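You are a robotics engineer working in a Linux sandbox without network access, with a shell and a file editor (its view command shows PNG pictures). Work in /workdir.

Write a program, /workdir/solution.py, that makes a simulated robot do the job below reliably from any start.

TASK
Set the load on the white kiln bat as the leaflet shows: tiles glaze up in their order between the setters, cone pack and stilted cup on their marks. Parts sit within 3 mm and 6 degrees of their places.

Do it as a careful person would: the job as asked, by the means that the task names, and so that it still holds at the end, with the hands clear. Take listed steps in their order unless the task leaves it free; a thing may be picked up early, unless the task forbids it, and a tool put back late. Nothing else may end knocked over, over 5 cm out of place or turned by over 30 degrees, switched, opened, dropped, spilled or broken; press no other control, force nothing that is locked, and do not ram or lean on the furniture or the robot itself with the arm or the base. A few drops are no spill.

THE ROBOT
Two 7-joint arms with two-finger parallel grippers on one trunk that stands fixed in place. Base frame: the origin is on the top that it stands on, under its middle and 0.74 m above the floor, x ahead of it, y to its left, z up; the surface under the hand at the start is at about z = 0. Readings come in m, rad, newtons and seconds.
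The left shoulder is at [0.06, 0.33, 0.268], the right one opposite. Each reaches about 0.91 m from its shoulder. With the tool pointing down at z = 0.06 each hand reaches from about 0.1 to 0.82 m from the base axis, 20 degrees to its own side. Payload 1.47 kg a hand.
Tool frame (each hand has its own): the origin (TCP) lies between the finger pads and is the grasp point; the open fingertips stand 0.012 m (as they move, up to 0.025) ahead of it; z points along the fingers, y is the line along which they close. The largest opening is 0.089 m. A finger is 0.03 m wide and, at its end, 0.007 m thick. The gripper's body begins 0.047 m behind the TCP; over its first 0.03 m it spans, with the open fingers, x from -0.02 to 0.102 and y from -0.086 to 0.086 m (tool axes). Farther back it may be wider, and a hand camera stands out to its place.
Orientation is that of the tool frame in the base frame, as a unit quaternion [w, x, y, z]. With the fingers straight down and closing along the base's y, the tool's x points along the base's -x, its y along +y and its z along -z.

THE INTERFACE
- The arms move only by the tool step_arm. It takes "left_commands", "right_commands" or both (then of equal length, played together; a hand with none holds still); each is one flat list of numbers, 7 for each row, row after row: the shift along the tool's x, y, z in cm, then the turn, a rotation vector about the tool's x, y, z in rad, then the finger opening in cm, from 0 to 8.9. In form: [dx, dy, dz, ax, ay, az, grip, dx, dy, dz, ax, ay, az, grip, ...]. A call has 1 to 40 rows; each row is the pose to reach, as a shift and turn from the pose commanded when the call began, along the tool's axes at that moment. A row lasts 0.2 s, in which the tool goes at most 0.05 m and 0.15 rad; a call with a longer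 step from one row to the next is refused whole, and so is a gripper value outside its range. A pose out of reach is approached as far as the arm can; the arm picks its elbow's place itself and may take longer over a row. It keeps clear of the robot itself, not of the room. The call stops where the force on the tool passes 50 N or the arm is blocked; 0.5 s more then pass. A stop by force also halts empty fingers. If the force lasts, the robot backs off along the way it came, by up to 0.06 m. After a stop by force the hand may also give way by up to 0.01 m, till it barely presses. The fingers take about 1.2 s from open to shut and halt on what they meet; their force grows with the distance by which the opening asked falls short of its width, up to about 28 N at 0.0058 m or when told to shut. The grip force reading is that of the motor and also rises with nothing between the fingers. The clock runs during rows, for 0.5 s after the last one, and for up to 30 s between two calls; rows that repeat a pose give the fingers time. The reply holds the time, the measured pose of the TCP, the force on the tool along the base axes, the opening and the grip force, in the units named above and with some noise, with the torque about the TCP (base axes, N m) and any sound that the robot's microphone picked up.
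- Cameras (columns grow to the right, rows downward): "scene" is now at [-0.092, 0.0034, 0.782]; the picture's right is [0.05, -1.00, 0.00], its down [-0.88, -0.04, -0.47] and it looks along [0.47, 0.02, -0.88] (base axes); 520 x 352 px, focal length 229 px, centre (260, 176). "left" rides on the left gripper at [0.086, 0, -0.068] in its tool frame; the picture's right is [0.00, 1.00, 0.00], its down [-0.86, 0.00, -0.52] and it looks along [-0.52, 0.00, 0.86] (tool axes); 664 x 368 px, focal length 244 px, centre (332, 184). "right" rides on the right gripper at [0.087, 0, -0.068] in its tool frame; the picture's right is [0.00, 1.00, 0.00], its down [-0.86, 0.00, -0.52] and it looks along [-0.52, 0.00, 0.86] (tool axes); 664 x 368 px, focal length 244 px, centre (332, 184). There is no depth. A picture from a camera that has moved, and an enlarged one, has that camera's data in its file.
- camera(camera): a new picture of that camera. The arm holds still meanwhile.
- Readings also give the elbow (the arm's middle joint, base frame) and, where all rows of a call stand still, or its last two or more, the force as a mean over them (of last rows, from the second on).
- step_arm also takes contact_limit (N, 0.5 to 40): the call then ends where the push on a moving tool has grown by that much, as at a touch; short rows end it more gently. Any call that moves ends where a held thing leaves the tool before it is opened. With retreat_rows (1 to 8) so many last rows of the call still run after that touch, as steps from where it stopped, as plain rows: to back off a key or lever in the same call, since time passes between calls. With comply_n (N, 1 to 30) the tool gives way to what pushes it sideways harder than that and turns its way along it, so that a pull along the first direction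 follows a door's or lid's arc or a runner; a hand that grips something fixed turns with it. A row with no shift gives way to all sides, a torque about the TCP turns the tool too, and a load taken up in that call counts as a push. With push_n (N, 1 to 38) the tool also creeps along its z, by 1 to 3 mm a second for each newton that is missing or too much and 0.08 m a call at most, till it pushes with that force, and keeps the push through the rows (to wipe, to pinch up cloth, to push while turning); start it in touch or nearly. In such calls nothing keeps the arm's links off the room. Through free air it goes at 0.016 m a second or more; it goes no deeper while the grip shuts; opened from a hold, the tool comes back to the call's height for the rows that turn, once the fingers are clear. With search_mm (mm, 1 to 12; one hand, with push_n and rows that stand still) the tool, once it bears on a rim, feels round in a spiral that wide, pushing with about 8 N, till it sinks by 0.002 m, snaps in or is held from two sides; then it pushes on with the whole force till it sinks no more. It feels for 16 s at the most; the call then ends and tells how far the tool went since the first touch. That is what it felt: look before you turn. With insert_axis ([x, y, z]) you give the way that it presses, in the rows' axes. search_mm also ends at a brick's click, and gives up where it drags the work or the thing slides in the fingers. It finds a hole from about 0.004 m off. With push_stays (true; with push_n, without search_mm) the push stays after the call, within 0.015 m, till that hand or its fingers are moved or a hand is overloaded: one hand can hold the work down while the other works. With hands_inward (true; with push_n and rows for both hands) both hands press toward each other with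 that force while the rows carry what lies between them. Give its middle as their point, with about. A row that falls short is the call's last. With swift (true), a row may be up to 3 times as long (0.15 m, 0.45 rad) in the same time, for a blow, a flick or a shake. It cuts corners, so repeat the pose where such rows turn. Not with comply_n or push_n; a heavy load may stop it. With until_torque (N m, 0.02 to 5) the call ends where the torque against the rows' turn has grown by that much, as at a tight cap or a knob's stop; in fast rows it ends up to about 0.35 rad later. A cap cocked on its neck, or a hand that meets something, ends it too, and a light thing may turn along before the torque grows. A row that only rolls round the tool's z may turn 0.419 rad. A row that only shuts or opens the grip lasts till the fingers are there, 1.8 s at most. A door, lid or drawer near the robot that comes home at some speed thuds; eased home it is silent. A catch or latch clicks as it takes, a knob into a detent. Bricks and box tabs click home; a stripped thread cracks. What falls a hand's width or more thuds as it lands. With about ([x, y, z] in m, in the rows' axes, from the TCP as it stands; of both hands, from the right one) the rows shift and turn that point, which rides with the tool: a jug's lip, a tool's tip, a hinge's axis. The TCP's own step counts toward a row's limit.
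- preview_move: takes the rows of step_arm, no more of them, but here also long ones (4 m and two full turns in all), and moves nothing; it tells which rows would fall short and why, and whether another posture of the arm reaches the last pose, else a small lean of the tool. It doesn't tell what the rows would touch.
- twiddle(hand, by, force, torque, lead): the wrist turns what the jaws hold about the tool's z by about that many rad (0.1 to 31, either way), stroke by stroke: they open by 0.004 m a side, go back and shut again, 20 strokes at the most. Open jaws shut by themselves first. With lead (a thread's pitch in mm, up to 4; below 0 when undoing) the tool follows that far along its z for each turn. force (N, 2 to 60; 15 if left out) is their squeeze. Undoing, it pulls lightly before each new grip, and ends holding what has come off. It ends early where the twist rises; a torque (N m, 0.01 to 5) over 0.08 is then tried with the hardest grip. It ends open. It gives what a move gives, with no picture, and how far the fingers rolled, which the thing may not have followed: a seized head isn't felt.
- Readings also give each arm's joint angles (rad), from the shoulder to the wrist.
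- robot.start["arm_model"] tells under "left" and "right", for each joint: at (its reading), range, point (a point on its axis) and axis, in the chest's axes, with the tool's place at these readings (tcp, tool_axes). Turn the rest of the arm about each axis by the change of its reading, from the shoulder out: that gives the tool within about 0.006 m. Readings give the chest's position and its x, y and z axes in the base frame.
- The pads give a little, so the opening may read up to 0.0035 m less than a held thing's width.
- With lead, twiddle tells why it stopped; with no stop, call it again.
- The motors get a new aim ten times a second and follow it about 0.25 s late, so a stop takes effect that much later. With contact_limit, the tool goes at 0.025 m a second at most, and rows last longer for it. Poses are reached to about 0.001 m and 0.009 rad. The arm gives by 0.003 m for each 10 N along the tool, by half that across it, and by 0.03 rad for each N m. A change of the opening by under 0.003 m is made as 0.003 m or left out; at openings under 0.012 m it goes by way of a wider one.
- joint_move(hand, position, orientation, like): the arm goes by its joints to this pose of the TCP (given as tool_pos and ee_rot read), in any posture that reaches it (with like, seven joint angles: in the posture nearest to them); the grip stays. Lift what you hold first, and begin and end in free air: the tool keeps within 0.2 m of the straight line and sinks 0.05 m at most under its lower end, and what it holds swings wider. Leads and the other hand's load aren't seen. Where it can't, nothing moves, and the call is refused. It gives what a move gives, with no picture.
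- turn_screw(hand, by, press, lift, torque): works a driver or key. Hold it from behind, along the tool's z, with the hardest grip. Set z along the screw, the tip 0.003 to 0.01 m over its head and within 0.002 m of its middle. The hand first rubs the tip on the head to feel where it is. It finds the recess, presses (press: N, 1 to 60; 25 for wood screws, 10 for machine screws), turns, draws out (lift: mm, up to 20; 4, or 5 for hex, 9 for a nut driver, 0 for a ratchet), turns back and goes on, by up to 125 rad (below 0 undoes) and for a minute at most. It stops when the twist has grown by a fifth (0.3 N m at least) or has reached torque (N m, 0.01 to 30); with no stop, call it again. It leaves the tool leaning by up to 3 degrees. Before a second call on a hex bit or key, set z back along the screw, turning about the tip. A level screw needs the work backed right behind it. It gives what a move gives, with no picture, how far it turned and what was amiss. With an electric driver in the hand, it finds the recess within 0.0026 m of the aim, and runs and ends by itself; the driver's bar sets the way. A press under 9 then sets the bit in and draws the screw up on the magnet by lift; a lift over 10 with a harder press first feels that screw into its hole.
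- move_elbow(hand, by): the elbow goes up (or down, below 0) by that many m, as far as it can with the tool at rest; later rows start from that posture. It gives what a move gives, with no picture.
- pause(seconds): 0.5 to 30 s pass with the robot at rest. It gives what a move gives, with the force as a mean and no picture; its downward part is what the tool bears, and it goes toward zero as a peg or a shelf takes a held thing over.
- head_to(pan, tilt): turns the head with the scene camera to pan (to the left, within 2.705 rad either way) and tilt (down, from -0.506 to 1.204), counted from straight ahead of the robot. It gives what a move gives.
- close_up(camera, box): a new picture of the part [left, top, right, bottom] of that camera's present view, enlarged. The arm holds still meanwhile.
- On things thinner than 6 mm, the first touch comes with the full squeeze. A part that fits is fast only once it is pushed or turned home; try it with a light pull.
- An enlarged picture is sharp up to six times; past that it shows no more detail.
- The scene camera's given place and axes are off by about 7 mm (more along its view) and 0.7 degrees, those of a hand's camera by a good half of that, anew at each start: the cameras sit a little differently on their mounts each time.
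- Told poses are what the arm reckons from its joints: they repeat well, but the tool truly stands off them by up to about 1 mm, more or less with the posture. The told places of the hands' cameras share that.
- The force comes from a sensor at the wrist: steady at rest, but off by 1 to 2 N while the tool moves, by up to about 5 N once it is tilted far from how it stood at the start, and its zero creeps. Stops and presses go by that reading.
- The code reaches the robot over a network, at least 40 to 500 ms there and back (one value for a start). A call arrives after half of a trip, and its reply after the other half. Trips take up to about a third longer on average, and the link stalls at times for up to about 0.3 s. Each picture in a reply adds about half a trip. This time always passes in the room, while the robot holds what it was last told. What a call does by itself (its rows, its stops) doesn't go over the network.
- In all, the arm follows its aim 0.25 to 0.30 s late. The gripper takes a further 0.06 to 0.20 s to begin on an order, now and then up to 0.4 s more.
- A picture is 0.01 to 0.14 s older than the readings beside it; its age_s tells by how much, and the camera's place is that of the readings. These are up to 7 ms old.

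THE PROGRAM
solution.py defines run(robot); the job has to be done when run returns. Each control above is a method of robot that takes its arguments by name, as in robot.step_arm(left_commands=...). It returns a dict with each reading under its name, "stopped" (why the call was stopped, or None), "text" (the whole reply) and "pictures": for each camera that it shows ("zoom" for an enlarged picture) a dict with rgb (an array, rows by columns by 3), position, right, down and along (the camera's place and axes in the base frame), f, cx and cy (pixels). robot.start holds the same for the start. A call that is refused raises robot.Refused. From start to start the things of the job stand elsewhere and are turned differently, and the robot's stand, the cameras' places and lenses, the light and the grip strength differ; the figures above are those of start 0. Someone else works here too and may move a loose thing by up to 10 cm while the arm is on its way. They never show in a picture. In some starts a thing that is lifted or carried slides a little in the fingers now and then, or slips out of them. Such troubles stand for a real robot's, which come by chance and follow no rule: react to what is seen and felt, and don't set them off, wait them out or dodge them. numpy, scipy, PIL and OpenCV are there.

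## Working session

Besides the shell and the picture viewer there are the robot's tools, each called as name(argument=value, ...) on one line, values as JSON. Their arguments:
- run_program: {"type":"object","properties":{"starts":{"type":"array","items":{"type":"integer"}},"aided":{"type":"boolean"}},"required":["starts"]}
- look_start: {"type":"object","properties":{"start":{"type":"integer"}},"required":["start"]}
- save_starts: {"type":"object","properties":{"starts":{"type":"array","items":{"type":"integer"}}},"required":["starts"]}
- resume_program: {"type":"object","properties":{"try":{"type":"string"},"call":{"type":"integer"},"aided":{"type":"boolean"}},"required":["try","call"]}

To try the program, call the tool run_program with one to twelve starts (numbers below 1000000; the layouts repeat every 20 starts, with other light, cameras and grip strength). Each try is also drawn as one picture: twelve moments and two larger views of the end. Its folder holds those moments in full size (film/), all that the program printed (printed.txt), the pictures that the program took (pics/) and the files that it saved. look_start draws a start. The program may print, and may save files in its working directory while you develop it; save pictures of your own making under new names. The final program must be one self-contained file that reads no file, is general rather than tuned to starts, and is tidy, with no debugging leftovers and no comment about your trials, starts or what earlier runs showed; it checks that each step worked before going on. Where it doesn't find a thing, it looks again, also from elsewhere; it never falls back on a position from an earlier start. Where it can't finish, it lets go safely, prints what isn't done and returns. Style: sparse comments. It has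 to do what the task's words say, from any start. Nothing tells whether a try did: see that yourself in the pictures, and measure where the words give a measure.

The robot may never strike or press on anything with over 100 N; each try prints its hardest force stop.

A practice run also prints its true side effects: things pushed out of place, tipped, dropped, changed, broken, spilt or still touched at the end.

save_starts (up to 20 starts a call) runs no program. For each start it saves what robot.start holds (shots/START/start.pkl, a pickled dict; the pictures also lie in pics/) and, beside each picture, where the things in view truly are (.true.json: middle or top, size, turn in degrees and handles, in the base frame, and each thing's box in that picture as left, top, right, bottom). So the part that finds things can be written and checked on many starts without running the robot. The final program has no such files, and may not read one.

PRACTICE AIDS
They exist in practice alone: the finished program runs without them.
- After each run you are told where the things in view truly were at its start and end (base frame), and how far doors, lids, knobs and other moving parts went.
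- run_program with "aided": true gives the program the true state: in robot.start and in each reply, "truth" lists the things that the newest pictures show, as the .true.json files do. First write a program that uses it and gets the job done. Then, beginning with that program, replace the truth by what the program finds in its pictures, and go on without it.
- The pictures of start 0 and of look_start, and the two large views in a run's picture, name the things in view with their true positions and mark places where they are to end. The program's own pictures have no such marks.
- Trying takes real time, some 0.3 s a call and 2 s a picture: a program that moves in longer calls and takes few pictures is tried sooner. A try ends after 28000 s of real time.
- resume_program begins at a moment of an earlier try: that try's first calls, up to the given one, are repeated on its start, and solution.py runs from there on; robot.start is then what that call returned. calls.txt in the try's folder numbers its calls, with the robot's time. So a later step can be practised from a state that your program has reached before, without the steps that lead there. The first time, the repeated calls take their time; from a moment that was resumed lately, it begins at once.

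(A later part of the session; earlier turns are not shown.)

```bash
cd /workdir; ls; ls dev; wc -l dev/p*_*.py; cat build.sh; cat dev/x_drop.py; cat dev/x_log.py
```

```text
__pycache__
build.sh
dev
dev_v2_backup
lay.py
lay.txt
pics
runs
shots
solution.py
start0
brief.sh
bundle.py
col.py
dbg.py
kin.py
lib0.py
lib1.py
meas.py
meas2.py
mont.py
p1_geom.py
p2_parts.py
p3_vision.py
p4_arm.py
p5_job.py
rep.sh
t1.py
t10.py
t11.py
t12.py
t13.py
t14.py
t15.py
t16.py
t17.py
t2.py
t3.py
t4.py
t5.py
t6.py
t7.py
t8.py
t9.py
x_collect.py
x_drop.py
x_exp1.py
x_log.py
  146 dev/p1_geom.py
  151 dev/p2_parts.py
  333 dev/p3_vision.py
  193 dev/p4_arm.py
  672 dev/p5_job.py
 1495 total
#!/bin/bash
cd /workdir; if [ "$1" = final ]; then cat dev/p[0-9]_*.py > solution.py; else cat dev/p[0-9]_*.py dev/x_log.py > solution.py; fi; python3 -m py_compile solution.py && wc -l solution.py

# ---- development only: lets go of the load on purpose, to exercise the recovery
_DROPS={}; _WANT=lambda part: 3 if part in (CUP,CONES,STILT) else 1
_travel=Job.travel
def _t(s,arm,goal,roughly=False):
    load=s.load
    if load and load.arm is arm and not roughly and not getattr(load,'tried',0):
        load.tried=1
        key=(load.part.name,sum(st.done for st in s.steps))
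        path=s.route(arm,arm.pose,goal,load)
        if _DROPS.get(key,0)<_WANT(load.part) and len(path)>5:
            _DROPS[key]=_DROPS.get(key,0)+1
            rng=np.random.default_rng(int(_ST['t']*1000))
            k=int(rng.integers(2,min(12,len(path)-1)))
            arm.play(path[:k]); _say('DROP',load.part.name,_show(load.pose))
            arm.jaws(load.part.width+4*MM); arm.jaws(load.part.width-8*MM)
            r=s.robot.camera(camera='scene')
            load.thing.pose=load.pose; _say('LANDED',load.part.name,_tr(load.thing),'gap',round(arm.gap*1e3))
            s.expect(arm,None)
    return _travel(s,arm,goal,roughly)
Job.travel=_t


# ---- development logging
import pickle, time, traceback
_LOG=open('log.txt','w'); _REC=[]; _ST=dict(call=0,t=0.0,depth=0,truth=None,job=None)
def _say(*a):
    print(f"[{_ST['call']:3d} {_ST['t']:6.1f}]"+'  '*_ST['depth'],*a,file=_LOG,flush=True)
def _show(T): return 'None' if T is None else f"({T[0,3]*1e3:.1f},{T[1,3]*1e3:.1f},{T[2,3]*1e3:.1f} y{yaw_of(T)/DEG:.1f} t{np.arccos(min(1,abs(T[2,2])))/DEG:.1f})"
def _v(T): return str(np.round(untwist(T)*[1e3,1e3,1e3,57.3,57.3,57.3],1).tolist())
_KN={}
def _moves(truth):
    job=_ST['job']
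    for t in truth:
        if not any(w in t['name'] for w in ('bat','tile','cone','stilt','cup','leaflet','board')) or 'centre' not in t: continue
        c=np.array(t['centre']); old=_KN.setdefault(t['name'],[])
        if any(norm(c-o)<.004 for o in old): continue
        held=job and job.load and (job.load.part.name.split()[0] in t['name'])
        if old and not held and (len(old)>=3 or 'setter' not in t['name']) and c[2]<.2: _say('NEWPOS',t['name'],np.round(c*1e3).astype(int).tolist(),t.get('yaw'),'tilt',t.get('tilt'))
        old.append(c)
class _Robot:
    def __init__(s,r): s._r=r; s.start=r.start; s.Refused=r.Refused; s._seen={}
    def __getattr__(s,n):
        f=getattr(s._r,n)
        def g(**k):
            _ST['call']+=1
            try: r=f(**k)
            except s.Refused as e: _say('REFUSED',n,str(e)[:200]); _ST['call']-=0; raise
            _ST['t']=r.get('time_s',_ST['t'])
            for p in (r.get('pictures') or {}).values(): p['call']=_ST['call']
            tx=r.get('text','')
            if n=='preview_move' and 'short' in tx: _say('PREVIEW',tx[:230])
            if n in('move_elbow','joint_move'): _say('ELBOW',n,np.round(r[k['hand']+'_joint angles'],1).tolist(),r['stopped'])
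            for ln in tx.split('\n'):
                if 'sound' in ln.lower() or 'heard' in ln.lower(): _say('SOUND',ln[:200])
            if r.get('truth'): _ST['truth']=r['truth']; _REC.append(('truth',_ST['call'],r['truth'])); _moves(r['truth'])
            return r
        return g
_V=View.__init__
def _vi(s,pic,*a,**k): _V(s,pic,*a,**k); s.call=pic.get('call',0)
View.__init__=_vi
_fit=fit
def fit(view,part,T,give=LEVEL,reach=5*MM,blinds=()):
    R=_fit(view,part,T,give,reach,blinds)
    _REC.append(('fit',view.call,part.name,view.T,view.blinds+list(blinds),T,np.array(give),reach,R))
    return R
_play=Arm.play
def _p(s,poses,**o):
    why=_play(s,poses,**o)
    _say(f"{s.name[0]} {len(poses)}r->{_show(poses[-1])} lag{_v(inv(poses[-1])@s.pose)} gap{s.gap*1e3:.1f} F{np.round(s.read('force'),1).tolist()}",o or '',('STOP '+str(why)[:90]) if why else '', np.round(s.read('joint angles'),1).tolist() if len(poses)>14 or why else '')
    return why
Arm.play=_p
def _arg(a):
    if isinstance(a,Thing): return a.part.name+_show(a.pose)
    if isinstance(a,Step): return a.part.name+' step'
    if isinstance(a,Arm): return a.name
    if isinstance(a,Plan): return f"plan({a.arm.name} c{a.cost:.1f} G{_show(a.grasp)} o{np.round(np.array(a.opening)*1e3)} {yaw_of(a.at_pick)/DEG:.0f}->{yaw_of(a.at_goal)/DEG:.0f})"
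    if isinstance(a,np.ndarray) and a.shape==(4,4): return _show(a)
    if isinstance(a,View): return f'pic{a.call}'
    if isinstance(a,(list,tuple)): return '['+' '.join(map(_arg,a))+']'
    if isinstance(a,float): return f'{a:.4f}'
    return str(a)
def _trace(name,after=None,enter=True):
    f=getattr(Job,name)
    def g(s,*a,**k):
        _ST['job']=s
        if enter: _say('>',name,*map(_arg,a))
        pre=dict(grip=s.load and s.load.grip,n=len(_REC),poses={id(t):t.pose for t in s.things}); t0=time.process_time()
        _ST['depth']+=1
        try: r=f(s,*a,**k)
        except Exception as e:
            _ST['depth']-=1; _say('!',name,repr(e)[:200]); raise
        _ST['depth']-=1
        x=after(s,a,r,pre) if after else ''
        if r is not None or x: _say('<',name,_arg(r) if r is not None else '',x,f'cpu{time.process_time()-t0:.1f}' if time.process_time()-t0>1 else '')
        return r
    setattr(Job,name,g)
def _qs(pre): return 'q'+','.join(f'{r[-1][1]:.2f}' for r in _REC[pre['n']:] if r[0]=='fit')[:60]
def _tr(thing):
    c=[t for t in (_ST['truth'] or []) if thing.part.name.split()[0] in t['name'].replace('tile setter','setter').replace('three point ','') and ('unfired tile' in t['name'])==(thing.part in TILES.values()) and 'load' not in t['name']]
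    if not c: return ''
    t=min(c,key=lambda t:norm(np.array(t['centre'])-thing.pose[:3,3])); return f" TRUE{np.round(np.array(t['centre'])*1e3).astype(int).tolist()} y{t.get('yaw')} t{t.get('tilt')}"
_trace('find_bat_and_leaflet',lambda s,a,r,p:_arg(s.bat)+' leaf'+_show(s.leaflet))
_trace('calibrate',lambda s,a,r,p:_v(a[0].fix)+_arg(s.bat)+_qs(p))
_trace('align_scene',lambda s,a,r,p:_v(s.scene.fix)+_show(s.leaflet),False)
_trace('hunt',lambda s,a,r,p:_arg(s.loose())+' missing '+str([m.name for m in s.missing()]))
_trace('refresh',lambda s,a,r,p:' '.join(f"{_arg(t)}+{apart(t.pose,p['poses'][id(t)])*1e3:.0f}" for t in a[1] if apart(t.pose,p['poses'][id(t)])>.004),False)
_trace('measure',lambda s,a,r,p:_arg(a[1])+_qs(p)+_tr(a[1]),False)
_trace('sight_bat',lambda s,a,r,p:_qs(p),False)
_trace('sight_place',lambda s,a,r,p:_qs(p),False)
_trace('regauge',lambda s,a,r,p:_qs(p)+' free'+_v(inv(s.load.arm.pose@inv(p['grip']))@[r for r in _REC[p['n']:] if r[0]=='fit'][0][-1][0]@s.load.bias)+' used'+_v(p['grip']@inv(s.load.grip))+_show(s.load.pose)+_tr(s.load.thing),False)
_trace('approach'); _trace('detour'); _trace('recover'); _trace('lower',enter=False); _trace('attempt'); _trace('review')
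_trace('pick',lambda s,a,r,p:_qs(p)+' grip'+_v(a[1].grasp@inv(s.load.grip))+' bias'+_v(s.load.bias),False)
_trace('inspect',lambda s,a,r,p:' '.join('SEAT '+t.part.name+_show(t.thing.seat)+' err %.1fmm %.1fdeg'%tuple(np.divide(t.error(t.thing.seat),(MM,DEG))) for t in a[1]),False)
_run=run
def run(robot):
    t0=time.time()
    try: _run(_Robot(robot))
    except Exception: print(traceback.format_exc()[-1500:])
    print(f"calls {_ST['call']} sim {_ST['t']:.0f}s real {time.time()-t0:.0f}s")
    pickle.dump(_REC,open('rec.pkl','wb'))
```

```bash
cd /workdir; cat dev/p1_geom.py dev/p2_parts.py
```

```text
"""Sets a test firing load on the kiln bat, in the order of the leaflet."""
import functools
import itertools
import re

import cv2
import numpy as np
from scipy.optimize import least_squares
from scipy.spatial.transform import Rotation

MM = 1e-3
DEG = np.pi / 180
inv = np.linalg.inv
norm = np.linalg.norm


# ---------------------------------------------------------------- geometry

def rot(v):
    return cv2.Rodrigues(np.array(v, float))[0]


def rotvec(R):
    return Rotation.from_matrix(R[:3, :3]).as_rotvec()


def frame(p=(0, 0, 0), R=None):
    T = np.eye(4)
    T[:3, 3] = p
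    if R is not None:
        T[:3, :3] = R
    return T


def flat(x, y, z, yaw=0.0):
    return frame((x, y, z), rot((0, 0, yaw)))


def twist(v):
    return frame(v[:3], rot(v[3:]))


def untwist(T):
    return np.r_[T[:3, 3], rotvec(T)]


def lifted(T, dz):
    return frame((0, 0, dz)) @ T


def apply(T, points):
    return np.asarray(points) @ T[:3, :3].T + T[:3, 3]


def yaw_of(T):
    return np.arctan2(T[1, 0] - T[2, 2] * T[0, 1], T[0, 0] + T[2, 2] * T[1, 1])


def tilt_of(T):
    return np.arccos(np.clip(T[2, 2], -1, 1))


def levelled(T, z=None):
    return flat(T[0, 3], T[1, 3], T[2, 3] if z is None else z, yaw_of(T))


def wrap(a, period=2 * np.pi):
    return (a + period / 2) % period - period / 2


def apart(A, B):
    return norm(A[:2, 3] - B[:2, 3])


def alike(A, B, distance, angle):
    v = untwist(inv(A) @ B)
    return norm(v[:3]) < distance and norm(v[3:]) < angle


def ring(r, z, x=0, y=0, n=32, phase=0.0):
    """Points of a level circle; given in mm, returned in m, as in the next two."""
    a = phase + np.arange(n) * 2 * np.pi / n
    return np.c_[x + r * np.cos(a), y + r * np.sin(a), np.full(n, z)] * MM


def grid(xs, ys, zs):
    return np.array(list(itertools.product(xs, ys, zs)), float) * MM


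def slab(hx, hy, z0, z1, r, x=0):
    """Hull points of a box with rounded edges."""
    ball = np.array([d for d in itertools.product((0, 0.5, 1), repeat=3) if max(d) == 1])
    ball /= norm(ball, axis=1)[:, None]
    half = np.array([hx, hy, (z1 - z0) / 2]) - r
    corners = [np.array(s) * (half + r * ball) for s in itertools.product((-1, 1), repeat=3)]
    return (np.vstack(corners) + (x, 0, (z0 + z1) / 2)) * MM


def box(x0, x1, y0, y1, z0, z1, yaw=0.0):
    low, high = np.array([x0, y0, z0]) * MM, np.array([x1, y1, z1]) * MM
    return flat(0, 0, 0, yaw) @ frame((low + high) / 2), abs(high - low) / 2


def posed(T, boxes):
    return [(T @ B, half) for B, half in boxes]


def clearance(points, boxes):
    """Least distance from the points to the boxes, below zero inside."""
    least = 1.0
    for B, half in boxes:
        q = abs((points - B[:3, 3]) @ B[:3, :3]) - half
        least = min(least, (norm(np.maximum(q, 0), axis=1) + np.minimum(q.max(1), 0)).min())
    return least


def rise_needed(points, boxes, margin):
    """How far the points have to go up to pass over the upright boxes."""
    rise = 0.0
    for B, half in boxes:
        over = (abs((points - B[:3, 3]) @ B[:3, :2]) < half[:2] + margin).all(1)
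        if over.any():
            rise = max(rise, B[2, 3] + abs(B[2, :3]) @ half + margin - points[over, 2].min())
    return rise


def surface(boxes, step=6 * MM):
    clouds = []
    for B, half in boxes:
        axes = [np.linspace(-h, h, int(2 * h / step) + 2) for h in half]
        P = np.stack(np.meshgrid(*axes), -1).reshape(-1, 3)
        clouds.append(apply(B, P[(abs(P) > half - 1e-6).any(1)]))
    return np.vstack(clouds)


def hidden(eye, points, boxes):
    out = np.zeros(len(points), bool)
    for B, half in boxes:
        o = (eye - B[:3, 3]) @ B[:3, :3]
        d = (points - eye) @ B[:3, :3] + 1e-12
        a, b = (-half - o) / d, (half - o) / d
        near, far = np.minimum(a, b).max(1), np.maximum(a, b).min(1)
        out |= (near < far) & (far > 0) & (near < 0.985)
    return out


# ---------------------------------------------------------------- the things

BOARD_TOP = 12 * MM
RAIL_TOP = 20 * MM
BAT_TOP = 28 * MM
TIER = 36 * MM
STILT_HEIGHT = 15 * MM
STACK_X, CONES_AT, CUP_AT = -55, (68, 36), (68, -24)
POSTS = list(itertools.product((-45, 45), (-36, 36)))
GLAZES = ('blue', 'yellow', 'green', 'pink')

# log(red / green), log(blue / green)
NEUTRAL, WOOD = np.array([0.10, -0.18]), np.array([0.17, -0.29])
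CHROMA = {'blue': (-0.28, 0.23), 'yellow': (0.24, -1.01), 'green': (-0.36, -0.53),
          'pink': (0.52, -0.04), 'teal': (-0.42, -0.14), 'red': (0.70, -0.40)}


class Outline:
    """A convex shape whose silhouette is an edge with more of `cue` inside it."""

    def __init__(self, points, cue, keep=None, main=True):
        self.points, self.cue, self.keep, self.main = points, cue, keep, main


class Part:
    """Origin under the middle, z up. Probes are (cue, points, wanted) for the coarse search."""

    def __init__(self, name, fold, height, outlines, probes, boxes, rest,
                 width=0.0, hold=(0, 0, 0), blinds=()):
        self.name, self.fold, self.height, self.rest = name, fold, height, rest
        self.outlines, self.probes, self.boxes, self.blinds = outlines, probes, boxes, list(blinds)
        self.width, self.hold = width, np.array(hold) * MM
        self.cloud = surface(boxes)
        self.radius = norm(self.cloud[:, :2], axis=1).max()
        low, high = self.cloud.min(0) / MM, self.cloud.max(0) / MM
        self.bounds = box(*np.c_[low, high].ravel())
        self.corners = grid(*np.c_[low - 8, high + 8])

    def turns(self):
        n = self.fold or 24
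        return [flat(0, 0, 0, 2 * np.pi * k / n) for k in range(n)]

    def turn(self, T):
        """The angle by which this pose turns the part, its symmetry aside."""
        return np.hypot(wrap(yaw_of(T), 2 * np.pi / self.fold) if self.fold else 0, tilt_of(T))


def ribs(x, z):
    return [box(x + s * 26.5, x + s * 30.5, -20, 20, z, z + 3) for s in (-1, 1)]


def make_bat():
    holes = [(STACK_X + x, y) for x, y in POSTS]
    mark = grid((CONES_AT[0] - 32.4, CONES_AT[0] + 32.4), (CONES_AT[1] - 15, CONES_AT[1] + 15), (0.6,))
    outlines = [Outline(grid((-124.9, 124.9), (-68, 68), (-16, 0)), 'light', lambda P: P[:, 2] > -1e-5),
                Outline(ring(30.4, 0.6, *CUP_AT, n=48), 'line'), Outline(mark, 'line')]
    outlines += [Outline(ring(5.5, 0, *h), 'dark') for h in holes]
    outlines += [Outline(grid((STACK_X + s * 26.5, STACK_X + s * 30.7), (-20, 20), (0, 2.5)), 'any', main=False)
                 for s in (-1, 1)]
    inside = np.vstack([grid(range(-119, 120, 34), (-62, 62), (0,)), grid((-119, 119, 15), (-20, 20), (0,))])
    outside = np.vstack([grid(range(-119, 120, 34), (-78, 76), (0,)), grid((-134, 134), (-50, 0, 50), (0,))])
    marks = np.vstack([ring(30.8, 0, *CUP_AT, n=12), grid((45, 68, 91), (20.7, 51.3), (0,))])
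    probes = [('white', inside, True), ('white', outside, False), ('trace', marks, True)]
    boxes = [box(-125, 125, -68, 68, -16, 0)] + ribs(STACK_X, 0)
    return Part('kiln bat', 1, 0.0, outlines, probes, boxes, (BAT_TOP,))


def make_tile(glaze):
    probes = [(glaze, grid((-20, 0, 20), (-20, 0, 20), (12,)), True),
              (glaze, np.vstack([grid((-31, 31), (-20, 0, 20), (10,)), grid((-20, 0, 20), (-31, 31), (10,))]), False),
              (glaze, ring(46, 10, n=12), False)]
    return Part(glaze + ' tile', 4, 12 * MM, [Outline(slab(24.9, 24.9, 4.75, 12, 1.1), glaze)], probes,
                [box(-25, 25, -25, 25, 0, 12)], (RAIL_TOP, BOARD_TOP), 50 * MM, (0, 0, 2))


def make_setter():
    outlines = [Outline(ring(5.5, 36, *p), 'dark') for p in POSTS]
    outlines += [Outline(np.vstack([ring(9.5, 36, *p), ring(9.5, 1, *p)]), 'any',
                         lambda P: (P[:, 2] > 35 * MM) & (abs(P[:, 1]) > 31 * MM), False) for p in POSTS]
    outlines += [Outline(slab(52, 24.9, 25, 36, 1.2), 'any', lambda P: abs(P[:, 0]) < 30 * MM, False),
                 Outline(slab(52.8, 27, 25, 36, 1.2), 'any', lambda P: abs(P[:, 1]) < 21 * MM, False)]
    probes = [('spot', ring(1.5, 36, *p, n=3), True) for p in POSTS]
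    plate = grid((-42, -15, 15, 42), (-15, 15), (36,))
    probes += [('tan', plate, True), ('spot', plate, False)]
    boxes = [box(-53, 53, -25, 25, 25, 36)] + ribs(0, 36)
    boxes += [box(x - 9.5, x + 9.5, y - 9.5, y + 9.5, 0, 36) for x, y in POSTS]
    boxes += [box(x - 4, x + 4, y - 4, y + 4, -6, 0) for x, y in POSTS]
    return Part('setter', 2, 39 * MM, outlines, probes, boxes, (BOARD_TOP + 6 * MM,), 50 * MM, (0, 0, 19))


def make_cones():
    outlines = [Outline(slab(27.8, 11, 0, 16, 3.5), 'red')]
    blinds = []
    for x in (-18, 0, 18):
        cone = np.vstack([ring(8, 16, x, n=3, phase=90 * DEG), ring(1.7, 58, x, n=3, phase=90 * DEG)])
        outlines.append(Outline(cone, 'any', main=False))
        blinds += [box(x - w, x + w, -0.6 * w, 1.15 * w, z, z + 10.5)
                   for z, w in ((16, 6.7), (26.5, 5.5), (37, 4.3), (47.5, 3.1))]
    rim = np.vstack([grid((-24, -9, 9, 24), (-8, 8), (14,))])
    around = np.vstack([grid((-20, 0, 20), (-20, 20), (8,)), grid((-37, 37), (0,), (8,))])
    return Part('cone pack', 1, 58 * MM, outlines, [('red', rim, True), ('red', around, False)],
                [box(-28, 28, -11, 11, 0, 16)] + blinds, (BOARD_TOP,), 22 * MM, (0, 0, 2.5), blinds)


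def make_stilt():
    outlines, probes, boxes = [], [], []
    for a in (90 * DEG, 210 * DEG, 330 * DEG):
        x, y = 17 * np.cos(a), 17 * np.sin(a)
        outlines.append(Outline(np.vstack([ring(3.35, 10, x, y), ring(1.25, 15, x, y)]), 'dark'))
        outlines.append(Outline(apply(flat(0, 0, 0, a), slab(12.8, 5.35, 0, 10, 1.5, 12.8)), 'any',
                                lambda P: (norm(P[:, :2], axis=1) > 13 * MM) & (P[:, 2] > 6 * MM), False))
        probes.append(('spot', ring(0.7, 12, x, y, n=3), True))
        boxes.append(box(0, 26, -5.5, 5.5, 0, 15, a))
    probes += [('tan', ring(5, 10, n=6), True), ('spot', ring(5, 10, n=6), False)]
    return Part('stilt', 3, STILT_HEIGHT, outlines, probes, boxes, (BOARD_TOP,), 41 * MM, (0, 5.5, 1.8))


def make_cup():
    wall = np.vstack([ring(r, z, n=48) for r, z in ((23.8, 0), (26.9, 13.3), (26.9, 47.3))])
    outlines = [Outline(wall, 'teal'), Outline(ring(23.4, 47.3, n=48), 'any', main=False)]
    probes = [('teal', ring(24.5, 48, n=12), True), ('teal', ring(36, 36, n=12), False)]
    boxes = [box(-25.5, 25.5, -10.5, 10.5, 0, 48, a * DEG) for a in (0, 45, 90, 135)]
    return Part('cup', 0, 48 * MM, outlines, probes, boxes, (BOARD_TOP,), 51 * MM, (0, 0, 26))


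BAT, SETTER, CONES, STILT, CUP = make_bat(), make_setter(), make_cones(), make_stilt(), make_cup()
TILES = {glaze: make_tile(glaze) for glaze in GLAZES}


def tip_reach(gap):
    """How far the fingertips stand ahead of the TCP at this opening."""
    return np.sqrt(0.055 ** 2 - (gap / 2 - 0.009) ** 2) - 0.030


def finger_boxes(gap):
    g, t = gap / 2 / MM, tip_reach(gap) / MM
    layers = ((15, 0, 6.5, 0, 8), (15, 0, 12, 8, 43), (15, 0, 20, 43, 52),
              (15, 0, 28, 52, 60), (15, 0, 38, 60, 68), (12, 0, 46, 68, 95))
    return [box(-w, w, s * (g + a), s * (g + b), t - high, t - low)
            for s in (-1, 1) for w, a, b, low, high in layers]


BODY = [box(-24, 32, -55, 55, -85, -45), box(-38, 38, -55, 55, -230, -85),
        box(-61, -38, -22, 22, -135, -88), box(32, 104, -24, 24, -130, -47)]


@functools.lru_cache(None)
def hand_cloud(gap):
    return np.vstack([surface(finger_boxes(gap), 8 * MM), surface(BODY, 12 * MM)])
```

```bash
cd /workdir; cat dev/p3_vision.py
```

```text
# ---------------------------------------------------------------- vision

LEVEL = np.array([0.02, 0.02, 1e-5, 1e-5, 1e-5, 0.5])
ANY_HEIGHT = np.array([0.02, 0.02, 0.02, 1e-5, 1e-5, 0.5])
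LOOSE = np.array([0.02, 0.02, 0.02, 0.1, 0.1, 0.5])
GRIPPED = np.array([0.01, 0.001, 0.01, 0.003, 0.2, 0.02])
SAGGED = np.array([1e-5, 0.001, 0.01, 1e-5, 1e-5, 0.02])


def chroma(rgb):
    log = np.log(rgb + 3)
    return np.stack([log[..., 0] - log[..., 1], log[..., 2] - log[..., 1]], -1)


def brightness(rgb):
    return np.log(rgb.mean(-1) + 8)


def white_balance(pic):
    """Gains that take the colour cast out of a picture which mostly shows the wooden top."""
    rgb = np.asarray(pic['rgb'], np.float32)
    red, blue = WOOD - np.median(chroma(rgb)[rgb.mean(-1) > 40], axis=0)
    return np.exp(np.clip([red, 0, blue], -0.25, 0.25))


def likeness(rgb, colour):
    d = np.array(CHROMA[colour]) - NEUTRAL
    w = (chroma(rgb) - NEUTRAL) / (d @ d)
    along, across = w @ d, abs(w @ np.array([-d[1], d[0]]))
    return np.clip(np.minimum(along, 1) - 1.1 * across / np.maximum(along, 1), 0, 1)


def sample(image, uv):
    uv = (uv - 0.5).astype(np.float32)
    return cv2.remap(image, uv[..., 0], uv[..., 1], cv2.INTER_LINEAR, borderMode=cv2.BORDER_REPLICATE)


class View:
    def __init__(self, pic, fix=np.eye(4), blinds=(), gains=1.0):
        axes = Rotation.from_matrix(np.column_stack([pic['right'], pic['down'], pic['along']]))
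        self.told = frame(pic['position'], axes.as_matrix())
        self.T = self.told @ fix
        self.rgb = cv2.GaussianBlur(np.float32(pic['rgb'] * gains), (0, 0), 0.8)
        self.f, self.centre = pic['f'], np.array([pic['cx'], pic['cy']])
        self.size = np.array(self.rgb.shape[1::-1])
        self.blinds = list(blinds)

    @property
    def eye(self):
        return self.T[:3, 3]

    def project(self, points):
        c = (points - self.eye) @ self.T[:3, :3]
        return self.centre + self.f * c[..., :2] / np.maximum(c[..., 2:], 1e-3)

    def on_plane(self, uv, z):
        ray = self.T[:3, :3] @ np.r_[(np.asarray(uv) - self.centre) / self.f, 1]
        return self.eye + ray * (z - self.eye[2]) / ray[2]

    def shows(self, uv, margin=2):
        return ((uv > margin) & (uv < self.size - margin)).all(-1)

    def pixel(self, T):
        """Size of a pixel at that pose, in m."""
        return max((T[:3, 3] - self.eye) @ self.T[:3, 2], 0.03) / self.f

    def plan(self, xs, ys, z):
        """The picture laid on the level plane at height z, and where it is valid."""
        points = np.stack(np.broadcast_arrays(xs[:, None], ys[None, :], z), -1)
        uv = self.project(points)
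        return sample(self.rgb, uv), self.shows(uv)


def disc(size):
    return cv2.getStructuringElement(cv2.MORPH_ELLIPSE, (int(size) | 1,) * 2)


def cue_map(rgb, valid, cue, cell):
    if cue in CHROMA:
        return np.clip(likeness(rgb, cue) * 1.6 - 0.2, 0, 1)
    light, ab = brightness(rgb), chroma(rgb)
    warmth = ab[..., 0] - ab[..., 1]
    if cue == 'tan':
        return np.clip((warmth - 0.40) / 0.1, 0, 1) * np.clip((1.0 - warmth) / 0.1, 0, 1)
    if cue == 'white':
        dim = np.percentile(light[valid], 75) - 0.45 if valid.any() else 0
        return np.clip((0.48 - warmth) / 0.1, 0, 1) * np.clip((light - dim) / 0.2, 0, 1)
    size, depth = (15 * MM, 0.6) if cue == 'spot' else (6 * MM, 0.12)
    dip = np.clip(cv2.morphologyEx(light, cv2.MORPH_BLACKHAT, disc(size / cell)) / depth, 0, 1)
    return dip if cue == 'spot' else cv2.dilate(dip, np.ones((3, 3)))


def score_maps(views, part, stances, area, cell, slack=0):
    """For each stance, how well the pictures show the part when it is shifted over the area (x0, x1, y0, y1)."""
    pad = int((np.hypot(part.radius, part.height / 2) + 0.025) / cell)
    nx, ny = int((area[1] - area[0]) / cell), int((area[3] - area[2]) / cell)
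    xs, ys = area[0] + np.arange(-pad, nx + pad) * cell, area[2] + np.arange(-pad, ny + pad) * cell

    @functools.lru_cache(None)
    def layer(cue, wanted, level):
        total = count = 0
        for view in views:
            rgb, valid = view.plan(xs, ys, level * cell)
            value = cue_map(rgb, valid, cue, cell)
            if slack and cue == 'spot' and wanted:
                value = cv2.GaussianBlur(cv2.dilate(value, disc(2 * slack / cell)), (0, 0), 1)
            total, count = total + valid * (value if wanted else 1 - value), count + valid
        return np.float32(np.where(count, total / np.maximum(count, 1), 0.3))

    for T in stances:
        score = 1
        for cue, points, wanted in part.probes:
            cells = np.rint(apply(T, points) / cell).astype(int) + (pad, pad, 0)
            score *= 0.1 + 0.9 / len(cells) * sum(layer(cue, wanted, k)[i:i + nx, j:j + ny] for i, j, k in cells)
        yield score


def search(view, part, z, area, count=4):
    """Rough level poses of the part at height z within the area, with their scores."""
    cell = 2 * MM if part is BAT else 1.5 * MM
    span = 2 * np.pi / (2 if part is CONES else part.fold) if part.fold else 1e-3
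    yaws = np.arange(0, span, min(2.2 * cell / part.radius, 8 * DEG))
    top = top_yaw = np.float32(0)
    for yaw, score in zip(yaws, score_maps([view], part, [flat(0, 0, z, yaw) for yaw in yaws], area, cell)):
        top, top_yaw = np.maximum(top, score), np.where(score > top, yaw, top_yaw)
    poses = []
    for _ in range(count):
        i, j = np.unravel_index(top.argmax(), top.shape)
        if top[i, j] < 0.12:
            break
        poses.append((flat(area[0] + i * cell, area[2] + j * cell, z, top_yaw[i, j]), top[i, j]))
        cv2.circle(top, (int(j), int(i)), int(0.015 / cell), 0, -1)
    return poses


def search_tumbled(views, part, area, floors):
    """Rough poses of a part that leans or lies on one of the floors, the likeliest first."""
    cell, step = 2 * MM, np.clip(10 * MM / part.radius, 10 * DEG, 15 * DEG)
    span = 2 * np.pi / (part.fold or 100)
    stances = []
    for tilt in np.arange(90 * DEG, 5 * DEG, -step):
        for side in np.arange(0, span, np.pi / (8 if part is SETTER else 4)):
            R = rot((tilt * np.cos(side), tilt * np.sin(side), 0))
            P = part.cloud @ R.T
            lying = frame((*-P[:, :2].mean(0), -P[:, 2].min()), R)
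            stances += [flat(0, 0, z, yaw) @ lying for z in floors for yaw in np.arange(0, 2 * np.pi, step / 1.5)]
    found = []
    for T, score in zip(stances, score_maps(views, part, stances, area, cell, part.radius / 16)):
        i, j = np.unravel_index(score.argmax(), score.shape)
        found.append((frame((area[0] + i * cell, area[2] + j * cell, 0)) @ T, score[i, j]))
    return [T for T, score in sorted(found, key=lambda pair: -pair[1]) if score > 0.12]


def silhouette(view, outline, T, spacing):
    """Model points along the outline's silhouette, with their outward normals in the picture."""
    uv = view.project(apply(T, outline.points))
    hull = cv2.convexHull(uv.astype(np.float32), returnPoints=False).ravel()
    after = np.roll(hull, -1)
    side = uv[after] - uv[hull]
    length = norm(side, axis=1) + 1e-9
    ends = np.cumsum(length)
    n = int(np.clip(ends[-1] / spacing, 10, 160))
    at = (np.arange(n) + 0.5) * ends[-1] / n
    k = np.searchsorted(ends, at)
    back = ((ends[k] - at) / length[k])[:, None]
    P = outline.points[hull[k]] * back + outline.points[after[k]] * (1 - back)
    normals = side[k, ::-1] * (1, -1) / length[k, None]
    normals *= np.sign(((uv[hull[k]] - uv[hull].mean(0)) * normals).sum(1))[:, None]
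    keep = outline.keep(P) if outline.keep else slice(None)
    return P[keep], normals[keep]


def find_edges(view, uv, normals, cue, reach, line_width):
    """Offset (px) of the best edge along each normal, and how sure it is (0 to 1)."""
    steps = np.arange(-int(reach) - 8, int(reach) + 9)
    at = uv[:, None] + normals[:, None] * steps[None, :, None]
    sideways = normals[:, None, ::-1] * (1, -1)
    rgb = sum(sample(view.rgb, at + k * sideways) for k in (-1, 0, 1)) / 3

    def shifted(a, k):
        return np.roll(a, -k, axis=1)

    def drop(a):
        return (shifted(a, -2) + shifted(a, -3) - shifted(a, 2) - shifted(a, 3)) / 2

    light = brightness(rgb)
    sharp = norm(shifted(rgb, 1) - shifted(rgb, -1), axis=-1)
    if cue == 'line':
        k = int(np.clip(line_width / 2 + 2, 2, 6))
        sure = (np.minimum(shifted(light, k), shifted(light, -k)) - light) / 0.15
        sharp = -cv2.GaussianBlur(rgb.mean(-1), (0, 1), max(line_width / 3, 0.3))
    elif cue in CHROMA:
        sure = drop(likeness(rgb, cue)) / 0.45
    elif cue == 'any':
        sure = np.minimum(norm(drop(np.log(rgb + 8)), axis=-1), 2 * sharp / (rgb.mean(-1) + 8)) / 0.3
    else:
        sure = drop(light) / (0.25 if cue == 'light' else -0.4)
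    peak = (sharp >= shifted(sharp, 1)) & (sharp > shifted(sharp, -1)) & (abs(steps) <= reach)
    merit = np.where(peak, np.clip(sure, 0, 1.3) * np.exp(-0.8 * (steps / reach) ** 2), 0)
    rows, k = np.arange(len(uv)), np.clip(merit.argmax(1), 1, len(steps) - 2)
    a, b, c = sharp[rows, k - 1], sharp[rows, k], sharp[rows, k + 1]
    offset = steps[k] + np.clip(0.5 * (a - c) / np.minimum(a - 2 * b + c, -1e-6), -1, 1)
    return offset, np.where(merit[rows, k] > 0.1, np.clip(sure[rows, k], 0, 1), 0)


def match(view, part, T, reach, blinds, main_only):
    found = []
    pixel = view.pixel(T)
    for outline in part.outlines:
        if main_only and not outline.main:
            continue
        P, normals = silhouette(view, outline, T, max(3, 1.2 * MM / pixel))
        X = apply(T, P)
        uv = view.project(X)
        own = posed(T, part.blinds) if outline.main else []
        ok = view.shows(uv, 4) & ~hidden(view.eye, X, view.blinds + list(blinds) + own)
        if ok.any():
            offset, sure = find_edges(view, uv[ok], normals[ok], outline.cue, reach, 1.2 * MM / pixel)
            edge = uv[ok] + normals[ok] * offset[:, None]
            found.append((P[ok], normals[ok], edge, sure, np.full(ok.sum(), outline.main)))
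    return [np.concatenate(column) for column in zip(*found)]


def fit(view, part, T, give=LEVEL, reach=5 * MM, blinds=(), more_views=()):
    """Pulls the pose onto the picture's edges; gives it with the share of edges that agree."""
    start, pixel = T, view.pixel(T)
    stiffness = 1 / np.asarray(give) ** 2
    if not part.fold:
        stiffness = np.r_[stiffness[:5], 1e10]
    tight = max(0.45 * MM / pixel, 1.4 if more_views else 1.0)
    for stage in (1, 1, 0.6, 0.35, 0.2, 0, 0):
        span = max(stage * reach / pixel, 2 * tight)
        found = [(v, match(v, part, T, span, blinds, stage > 0.5)) for v in (view, *more_views)]
        found = [(v, *columns) for v, columns in found if columns]
        if sum(len(P) for _, P, *_ in found) < 12:
            return T, 0.0
        sure, main = (np.concatenate([columns[k] for columns in found]) for k in (4, 5))

        def misfit(pose):
            return np.concatenate([((v.project(apply(pose, P)) - edge) * normals).sum(1)
                                   for v, P, normals, edge, _, _ in found])

        for soft in (span / 2, span / 3, span / 4):
            r = misfit(T)
            J = np.stack([(misfit(T @ twist(e * 1e-6)) - r) / 1e-6 for e in np.eye(6)], 1)
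            w = sure * np.where(main, 1, 0.5) / (1 + (r / soft) ** 2) ** 2 / (2 * tight) ** 2
            H = J.T @ (J * w[:, None]) + np.diag(stiffness)
            T = T @ twist(-np.linalg.solve(H, J.T @ (w * r) + stiffness * untwist(inv(start) @ T)))
    agree = (abs(misfit(T)) < tight) * np.clip(2 * sure, 0, 1)
    if main.sum() < 12:
        return T, 0.0
    return T, 0.75 * agree[main].mean() + 0.25 * agree.mean()


def best(fits):
    return max(fits, key=lambda found: found[1])


def either_way(part, T):
    return [T, T @ flat(0, 0, 0, np.pi)] if part is CONES else [T]


def detect(view, part, area, heights, give=LEVEL, blinds=(), count=3):
    """Poses at which the picture shows the part, each with its sureness, the surest first."""
    found = []
    for z in heights:
        for rough, score in search(view, part, z, area, count):
            if score > 0.4:
                T, quality = best(fit(view, part, T, give, blinds=blinds) for T in either_way(part, rough))
                found.append((T, quality * min(score / 0.7, 1)))
    return sorted(found, key=lambda pair: -pair[1])


def detect_tumbled(views, part, area, floors, blinds, is_free):
    """The pose that fits all the pictures best, however the part lies, and its sureness."""
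    def refine(T):
        return fit(views[0], part, T, LOOSE, 8 * MM, blinds, views[1:])

    guesses = []
    for T in search_tumbled(views, part, area, floors)[:600]:
        if len(guesses) < 30 and not any(alike(T, G, 10 * MM, 20 * DEG) for G in guesses) and is_free(T):
            guesses.append(T)
    fits = sorted(map(refine, guesses), key=lambda pair: -pair[1])
    flips = [np.eye(4)]
    if part in (CONES, CUP):
        flips.append(frame((0, 0, (16 if part is CONES else 48) * MM), rot((np.pi, 0, 0))))
    fits = [refine(guess) for T, _ in fits[:4] for flip in flips for guess in either_way(part, T @ flip)]
    return best([(None, 0)] + [(T, sure) for T, sure in fits if is_free(T)])


def settle(view, part, T, heights, blinds=()):
    """The pose lying level at one of the heights, unless a free pose fits clearly better."""
    free, agreed = best(fit(view, part, guess, LOOSE, blinds=blinds) for guess in either_way(part, T))
    likely = [z for z in heights if abs(z - free[2, 3]) < 10 * MM or abs(z - T[2, 3]) < MM]
    fits = [fit(view, part, levelled(free, z), blinds=blinds) for z in likely]
    if tilt_of(free) > 2.5 * DEG or all(abs(z - free[2, 3]) > 2 * MM for z in likely):
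        fits.append((free, agreed - 0.08))
    return best(fits)


def near(T, reach):
    return T[0, 3] - reach, T[0, 3] + reach, T[1, 3] - reach, T[1, 3] + reach


# ---------------------------------------------------------------- the leaflet

LEAN = 30 * DEG
# The tile drawn in steps 2, 4, 6 and 8, from the middle of the sheet's lower edge.
PANELS = np.array([(up * np.sin(LEAN), left, up * np.cos(LEAN))
                   for left, up in ((81, 227), (-79, 227), (161, 140), (1, 140))]) * MM
LEAFLET = [box(z * np.tan(LEAN) - 3, 195, -212, 212, z, z + 19) for z in range(0, 266, 19)]


def read_leaflet(view):
    """The glazes in the order of the steps and the leaflet's pose, or None."""
    blobs = {}
    for glaze in GLAZES:
        _, _, stats, centres = cv2.connectedComponentsWithStats((likeness(view.rgb, glaze) > 0.45).astype(np.uint8))
        sizes = [n * view.pixel(frame(view.on_plane(uv, PANELS[0, 2]))) ** 2 for n, uv in zip(stats[:, 4], centres)]
        blobs[glaze] = [centres[i] + 0.5 for i in np.argsort(sizes)[::-1] if 150e-6 < sizes[i] < 1000e-6][:4]
    drawn = PANELS[:, :2] @ (1, 1j)
    least, reading = 12 * MM, None
    for order in itertools.permutations(GLAZES):
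        for uvs in itertools.product(*(blobs[glaze] for glaze in order)):
            seen = np.array([view.on_plane(uv, z)[:2] @ (1, 1j) for uv, z in zip(uvs, PANELS[:, 2])])
            yaw = np.angle(np.vdot(drawn - drawn.mean(), seen - seen.mean()))
            foot = seen - drawn * np.exp(1j * yaw)
            misfit = abs(foot - foot.mean()).max()
            if misfit < least and abs(yaw) < 70 * DEG:
                least, reading = misfit, (order, flat(foot.mean().real, foot.mean().imag, 0, yaw))
    return reading
```

```bash
cd /workdir; cat dev/p4_arm.py
```

```text
# ---------------------------------------------------------------- the robot

POINT_DOWN = frame(R=np.diag([1.0, -1.0, -1.0]))
OPEN = 0.089
WRIST = 2.85
UPRIGHT = [-0.7, -0.35, 0.0, 2.1, 0.0, 1.4, -1.6]
SHORT = 'it fell short'


def hand_pose(x, y, z, heading, lean=0.0):
    """Fingers down; heading is the side that the hand's camera is on."""
    return flat(x, y, z, heading) @ POINT_DOWN @ frame(R=rot((0, lean, 0)))


def eased(rows):
    """Shares of the way after each row, with a soft start and stop."""
    n = int(np.ceil(rows))
    way = np.cumsum([0.3, 0.7] + [1] * (n - 2) + [0.7, 0.3] if n > 1 else [0.5, 0.5])
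    return way / way[-1]


def line(A, B, step, turn=0.08):
    v = untwist(inv(A) @ B)
    if norm(v) < 1e-4:
        return []
    return [A @ twist(v * t) for t in eased(max(norm(v[:3]) / step, norm(v[3:]) / turn))]


class Camera:
    def __init__(self, robot, name):
        self.robot, self.name = robot, name
        self.pic = robot.start['pictures'][name]
        self.fix, self.gains = np.eye(4), white_balance(self.pic)

    def blinds(self):
        return []

    def whole(self):
        self.pic = self.robot.camera(camera=self.name)['pictures'][self.name]
        return View(self.pic, self.fix, self.blinds(), self.gains)

    def expected(self):
        return View(self.pic, self.fix)

    def around(self, points):
        """An enlarged picture that holds these points."""
        full = self.expected()
        uv = np.clip(full.project(points), 0, full.size)
        low, high = uv.min(0), uv.max(0)
        half = np.clip(((high - low) / full.size).max(), 1 / 5, 1) * full.size / 2
        if half[0] > 0.45 * full.size[0]:
            return self.whole()
        middle = np.clip((low + high) / 2, half, full.size - half)
        corners = [int(round(c)) for c in np.r_[middle - half, middle + half]]
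        reply = self.robot.close_up(camera=self.name, box=corners)
        return View(reply['pictures']['zoom'], self.fix, self.blinds(), self.gains)


class Arm(Camera):
    def __init__(self, robot, name):
        super().__init__(robot, name)
        self.reading = robot.start
        self.side = 1 if name == 'left' else -1
        self.shoulder = (np.array(robot.start['arm_model'][name]['point'][0])
                         + robot.start['chest position'])[:2]
        self.opening = self.gap
        self.mount = inv(self.pose) @ View(self.pic).told
        self.parked = self.cramped = False

    def read(self, key):
        return np.array(self.reading[f'{self.name}_{key}'])

    @property
    def pose(self):
        return frame(self.read('tool_pos'), Rotation.from_quat(np.roll(self.read('ee_rot'), -1)).as_matrix())

    @property
    def gap(self):
        return float(self.read('finger_gap'))

    def pose_in(self, view):
        return view.told @ inv(self.mount)

    def blinds(self):
        return posed(self.pose, finger_boxes(self.gap) + BODY[:1])

    def expected(self):
        view = View(self.pic)
        view.T = self.pose @ self.mount @ self.fix
        return view

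    def polar(self, T):
        """Distance and bearing from the shoulder, and the wrist's turn from its middle."""
        d = T[:2, 3] - self.shoulder
        bearing = np.arctan2(d[1], d[0])
        return np.array([norm(d), bearing, wrap(yaw_of(T) - bearing)])

    def around_shoulder(self, start, goal, step, turn=0.11):
        """Poses from start to goal on an arc; the wrist never passes its end stop."""
        a, b = self.polar(start), self.polar(goal)
        if abs(a[2]) > WRIST + 0.05:
            joint = self.side * self.read('joint angles')[6]
            a[2] = joint + wrap(a[2] - joint)
        lean_a, lean_b = (rot((0, 0, -yaw_of(T))) @ T[:3, :3] for T in (start, goal))
        lean, d, rise = rotvec(lean_b @ lean_a.T), b - a, goal[2, 3] - start[2, 3]
        length = norm([d[0], max(a[0], b[0]) * d[1], rise])
        poses = []
        for t in eased(max(length / step, (abs(d[1] + d[2]) + norm(lean)) / turn)):
            r, bearing, wrist = a + d * t
            x, y = self.shoulder + r * np.array([np.cos(bearing), np.sin(bearing)])
            poses.append(frame((x, y, start[2, 3] + rise * t), rot((0, 0, bearing + wrist)) @ rot(lean * t) @ lean_a))
        return poses

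    def sweep(self, start, goal, step):
        """Poses from start to goal; close to its own foot the hand only moves straight in and out."""
        def outside(T):
            r, bearing, _ = self.polar(T)
            return frame(max(0.22 - r, 0) * np.array([np.cos(bearing), np.sin(bearing), 0])) @ T

        a, b = (start, goal) if alike(start, goal, 0.05, 0.3) else (outside(start), outside(goal))
        return line(start, a, step) + self.around_shoulder(a, b, step) + line(b, goal, step)

    def commands(self, poses):
        steps = [untwist(inv(self.pose) @ T) for T in poses]
        rows = [np.r_[v[:3] * 100, v[3:], min(self.opening, OPEN) * 100] for v in steps]
        return {self.name + '_commands': np.round(rows, 5).ravel().tolist()}

    def legs_in_reach(self, legs):
        """How many of these lists of poses the arm could follow, one after the other."""
        share = 40 // len(legs)
        poses = [leg[round(i)] for leg in legs for i in np.linspace(0, len(leg) - 1, share + 1)[1:]]
        short = re.search(r'fall short\D*(\d+)', self.robot.preview_move(**self.commands(poses))['text'])
        return (int(short[1]) - 1) // share if short else len(legs)

    def play(self, poses, **options):
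        """Runs through the poses; gives why the arm stopped, or None."""
        while poses:
            turned = [i for i, T in enumerate(poses) if i and norm(rotvec(inv(self.pose) @ T)) > 2.8]
            count = min(turned + [len(poses), 40])
            self.reading = self.robot.step_arm(**self.commands(poses[:count]), **options)
            self.parked = False
            if self.reading['stopped']:
                return self.reading['stopped']
            if not alike(self.pose, poses[count - 1], 10 * MM, 0.06):
                self.cramped = True
                return SHORT
            poses = poses[count:]
        return None

    def raise_elbow(self):
        if self.read('elbow')[2] < 0.4:
            self.reading = self.robot.move_elbow(hand=self.name, by=0.25)

    def move(self, goal, step=0.02, **options):
        return self.play(line(self.pose, goal, step) + [goal], **options)

    def jaws(self, opening):
        self.opening = opening
        return self.play([self.pose] * 2)

    def rise(self, height):
        return self.move(lifted(self.pose, height), 0.012)

    def unwind(self):
        """Goes by the joints to an upright posture over the parking place."""
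        self.rise(max(0.36 - self.pose[2, 3], 0))
        T = lifted(self.parking(), 0.04)
        quaternion = np.roll(Rotation.from_matrix(T[:3, :3]).as_quat(), 1)
        self.reading = self.robot.joint_move(hand=self.name, position=T[:3, 3].tolist(),
                                             orientation=quaternion.tolist(), like=UPRIGHT)
        self.cramped = False

    def parking(self):
        x, y = self.shoulder + 0.38 * np.array([np.cos(0.7), self.side * np.sin(0.7)])
        return hand_pose(x, y, 0.32, self.side * -0.9)


def camera_seat(shots):
    """The camera's true seat, the bat's pose and the worst misfit, from (view, bat pose) pairs."""
    in_camera = [(view.told, inv(view.T) @ T) for view, T in shots]

    def misfit(v):
        fix, bat = twist(v[:6]), flat(*v[6:])
        rows = [untwist(inv(bat) @ told @ fix @ C) / ([0.6 * MM] * 3 + [0.25 * DEG] * 2 + [0.15 * DEG])
                for told, C in in_camera]
        prior = v[:6] / ([5 * MM] * 3 + [0.6 * DEG] * 3)
        return np.concatenate(rows + [prior, [(v[8] - BAT_TOP) / (0.7 * MM)]])

    T = shots[0][1]
    result = least_squares(misfit, np.r_[np.zeros(6), T[:3, 3], yaw_of(T)], loss='soft_l1', x_scale=1e-3)
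    return twist(result.x[:6]), flat(*result.x[6:]), abs(result.fun).max()
```

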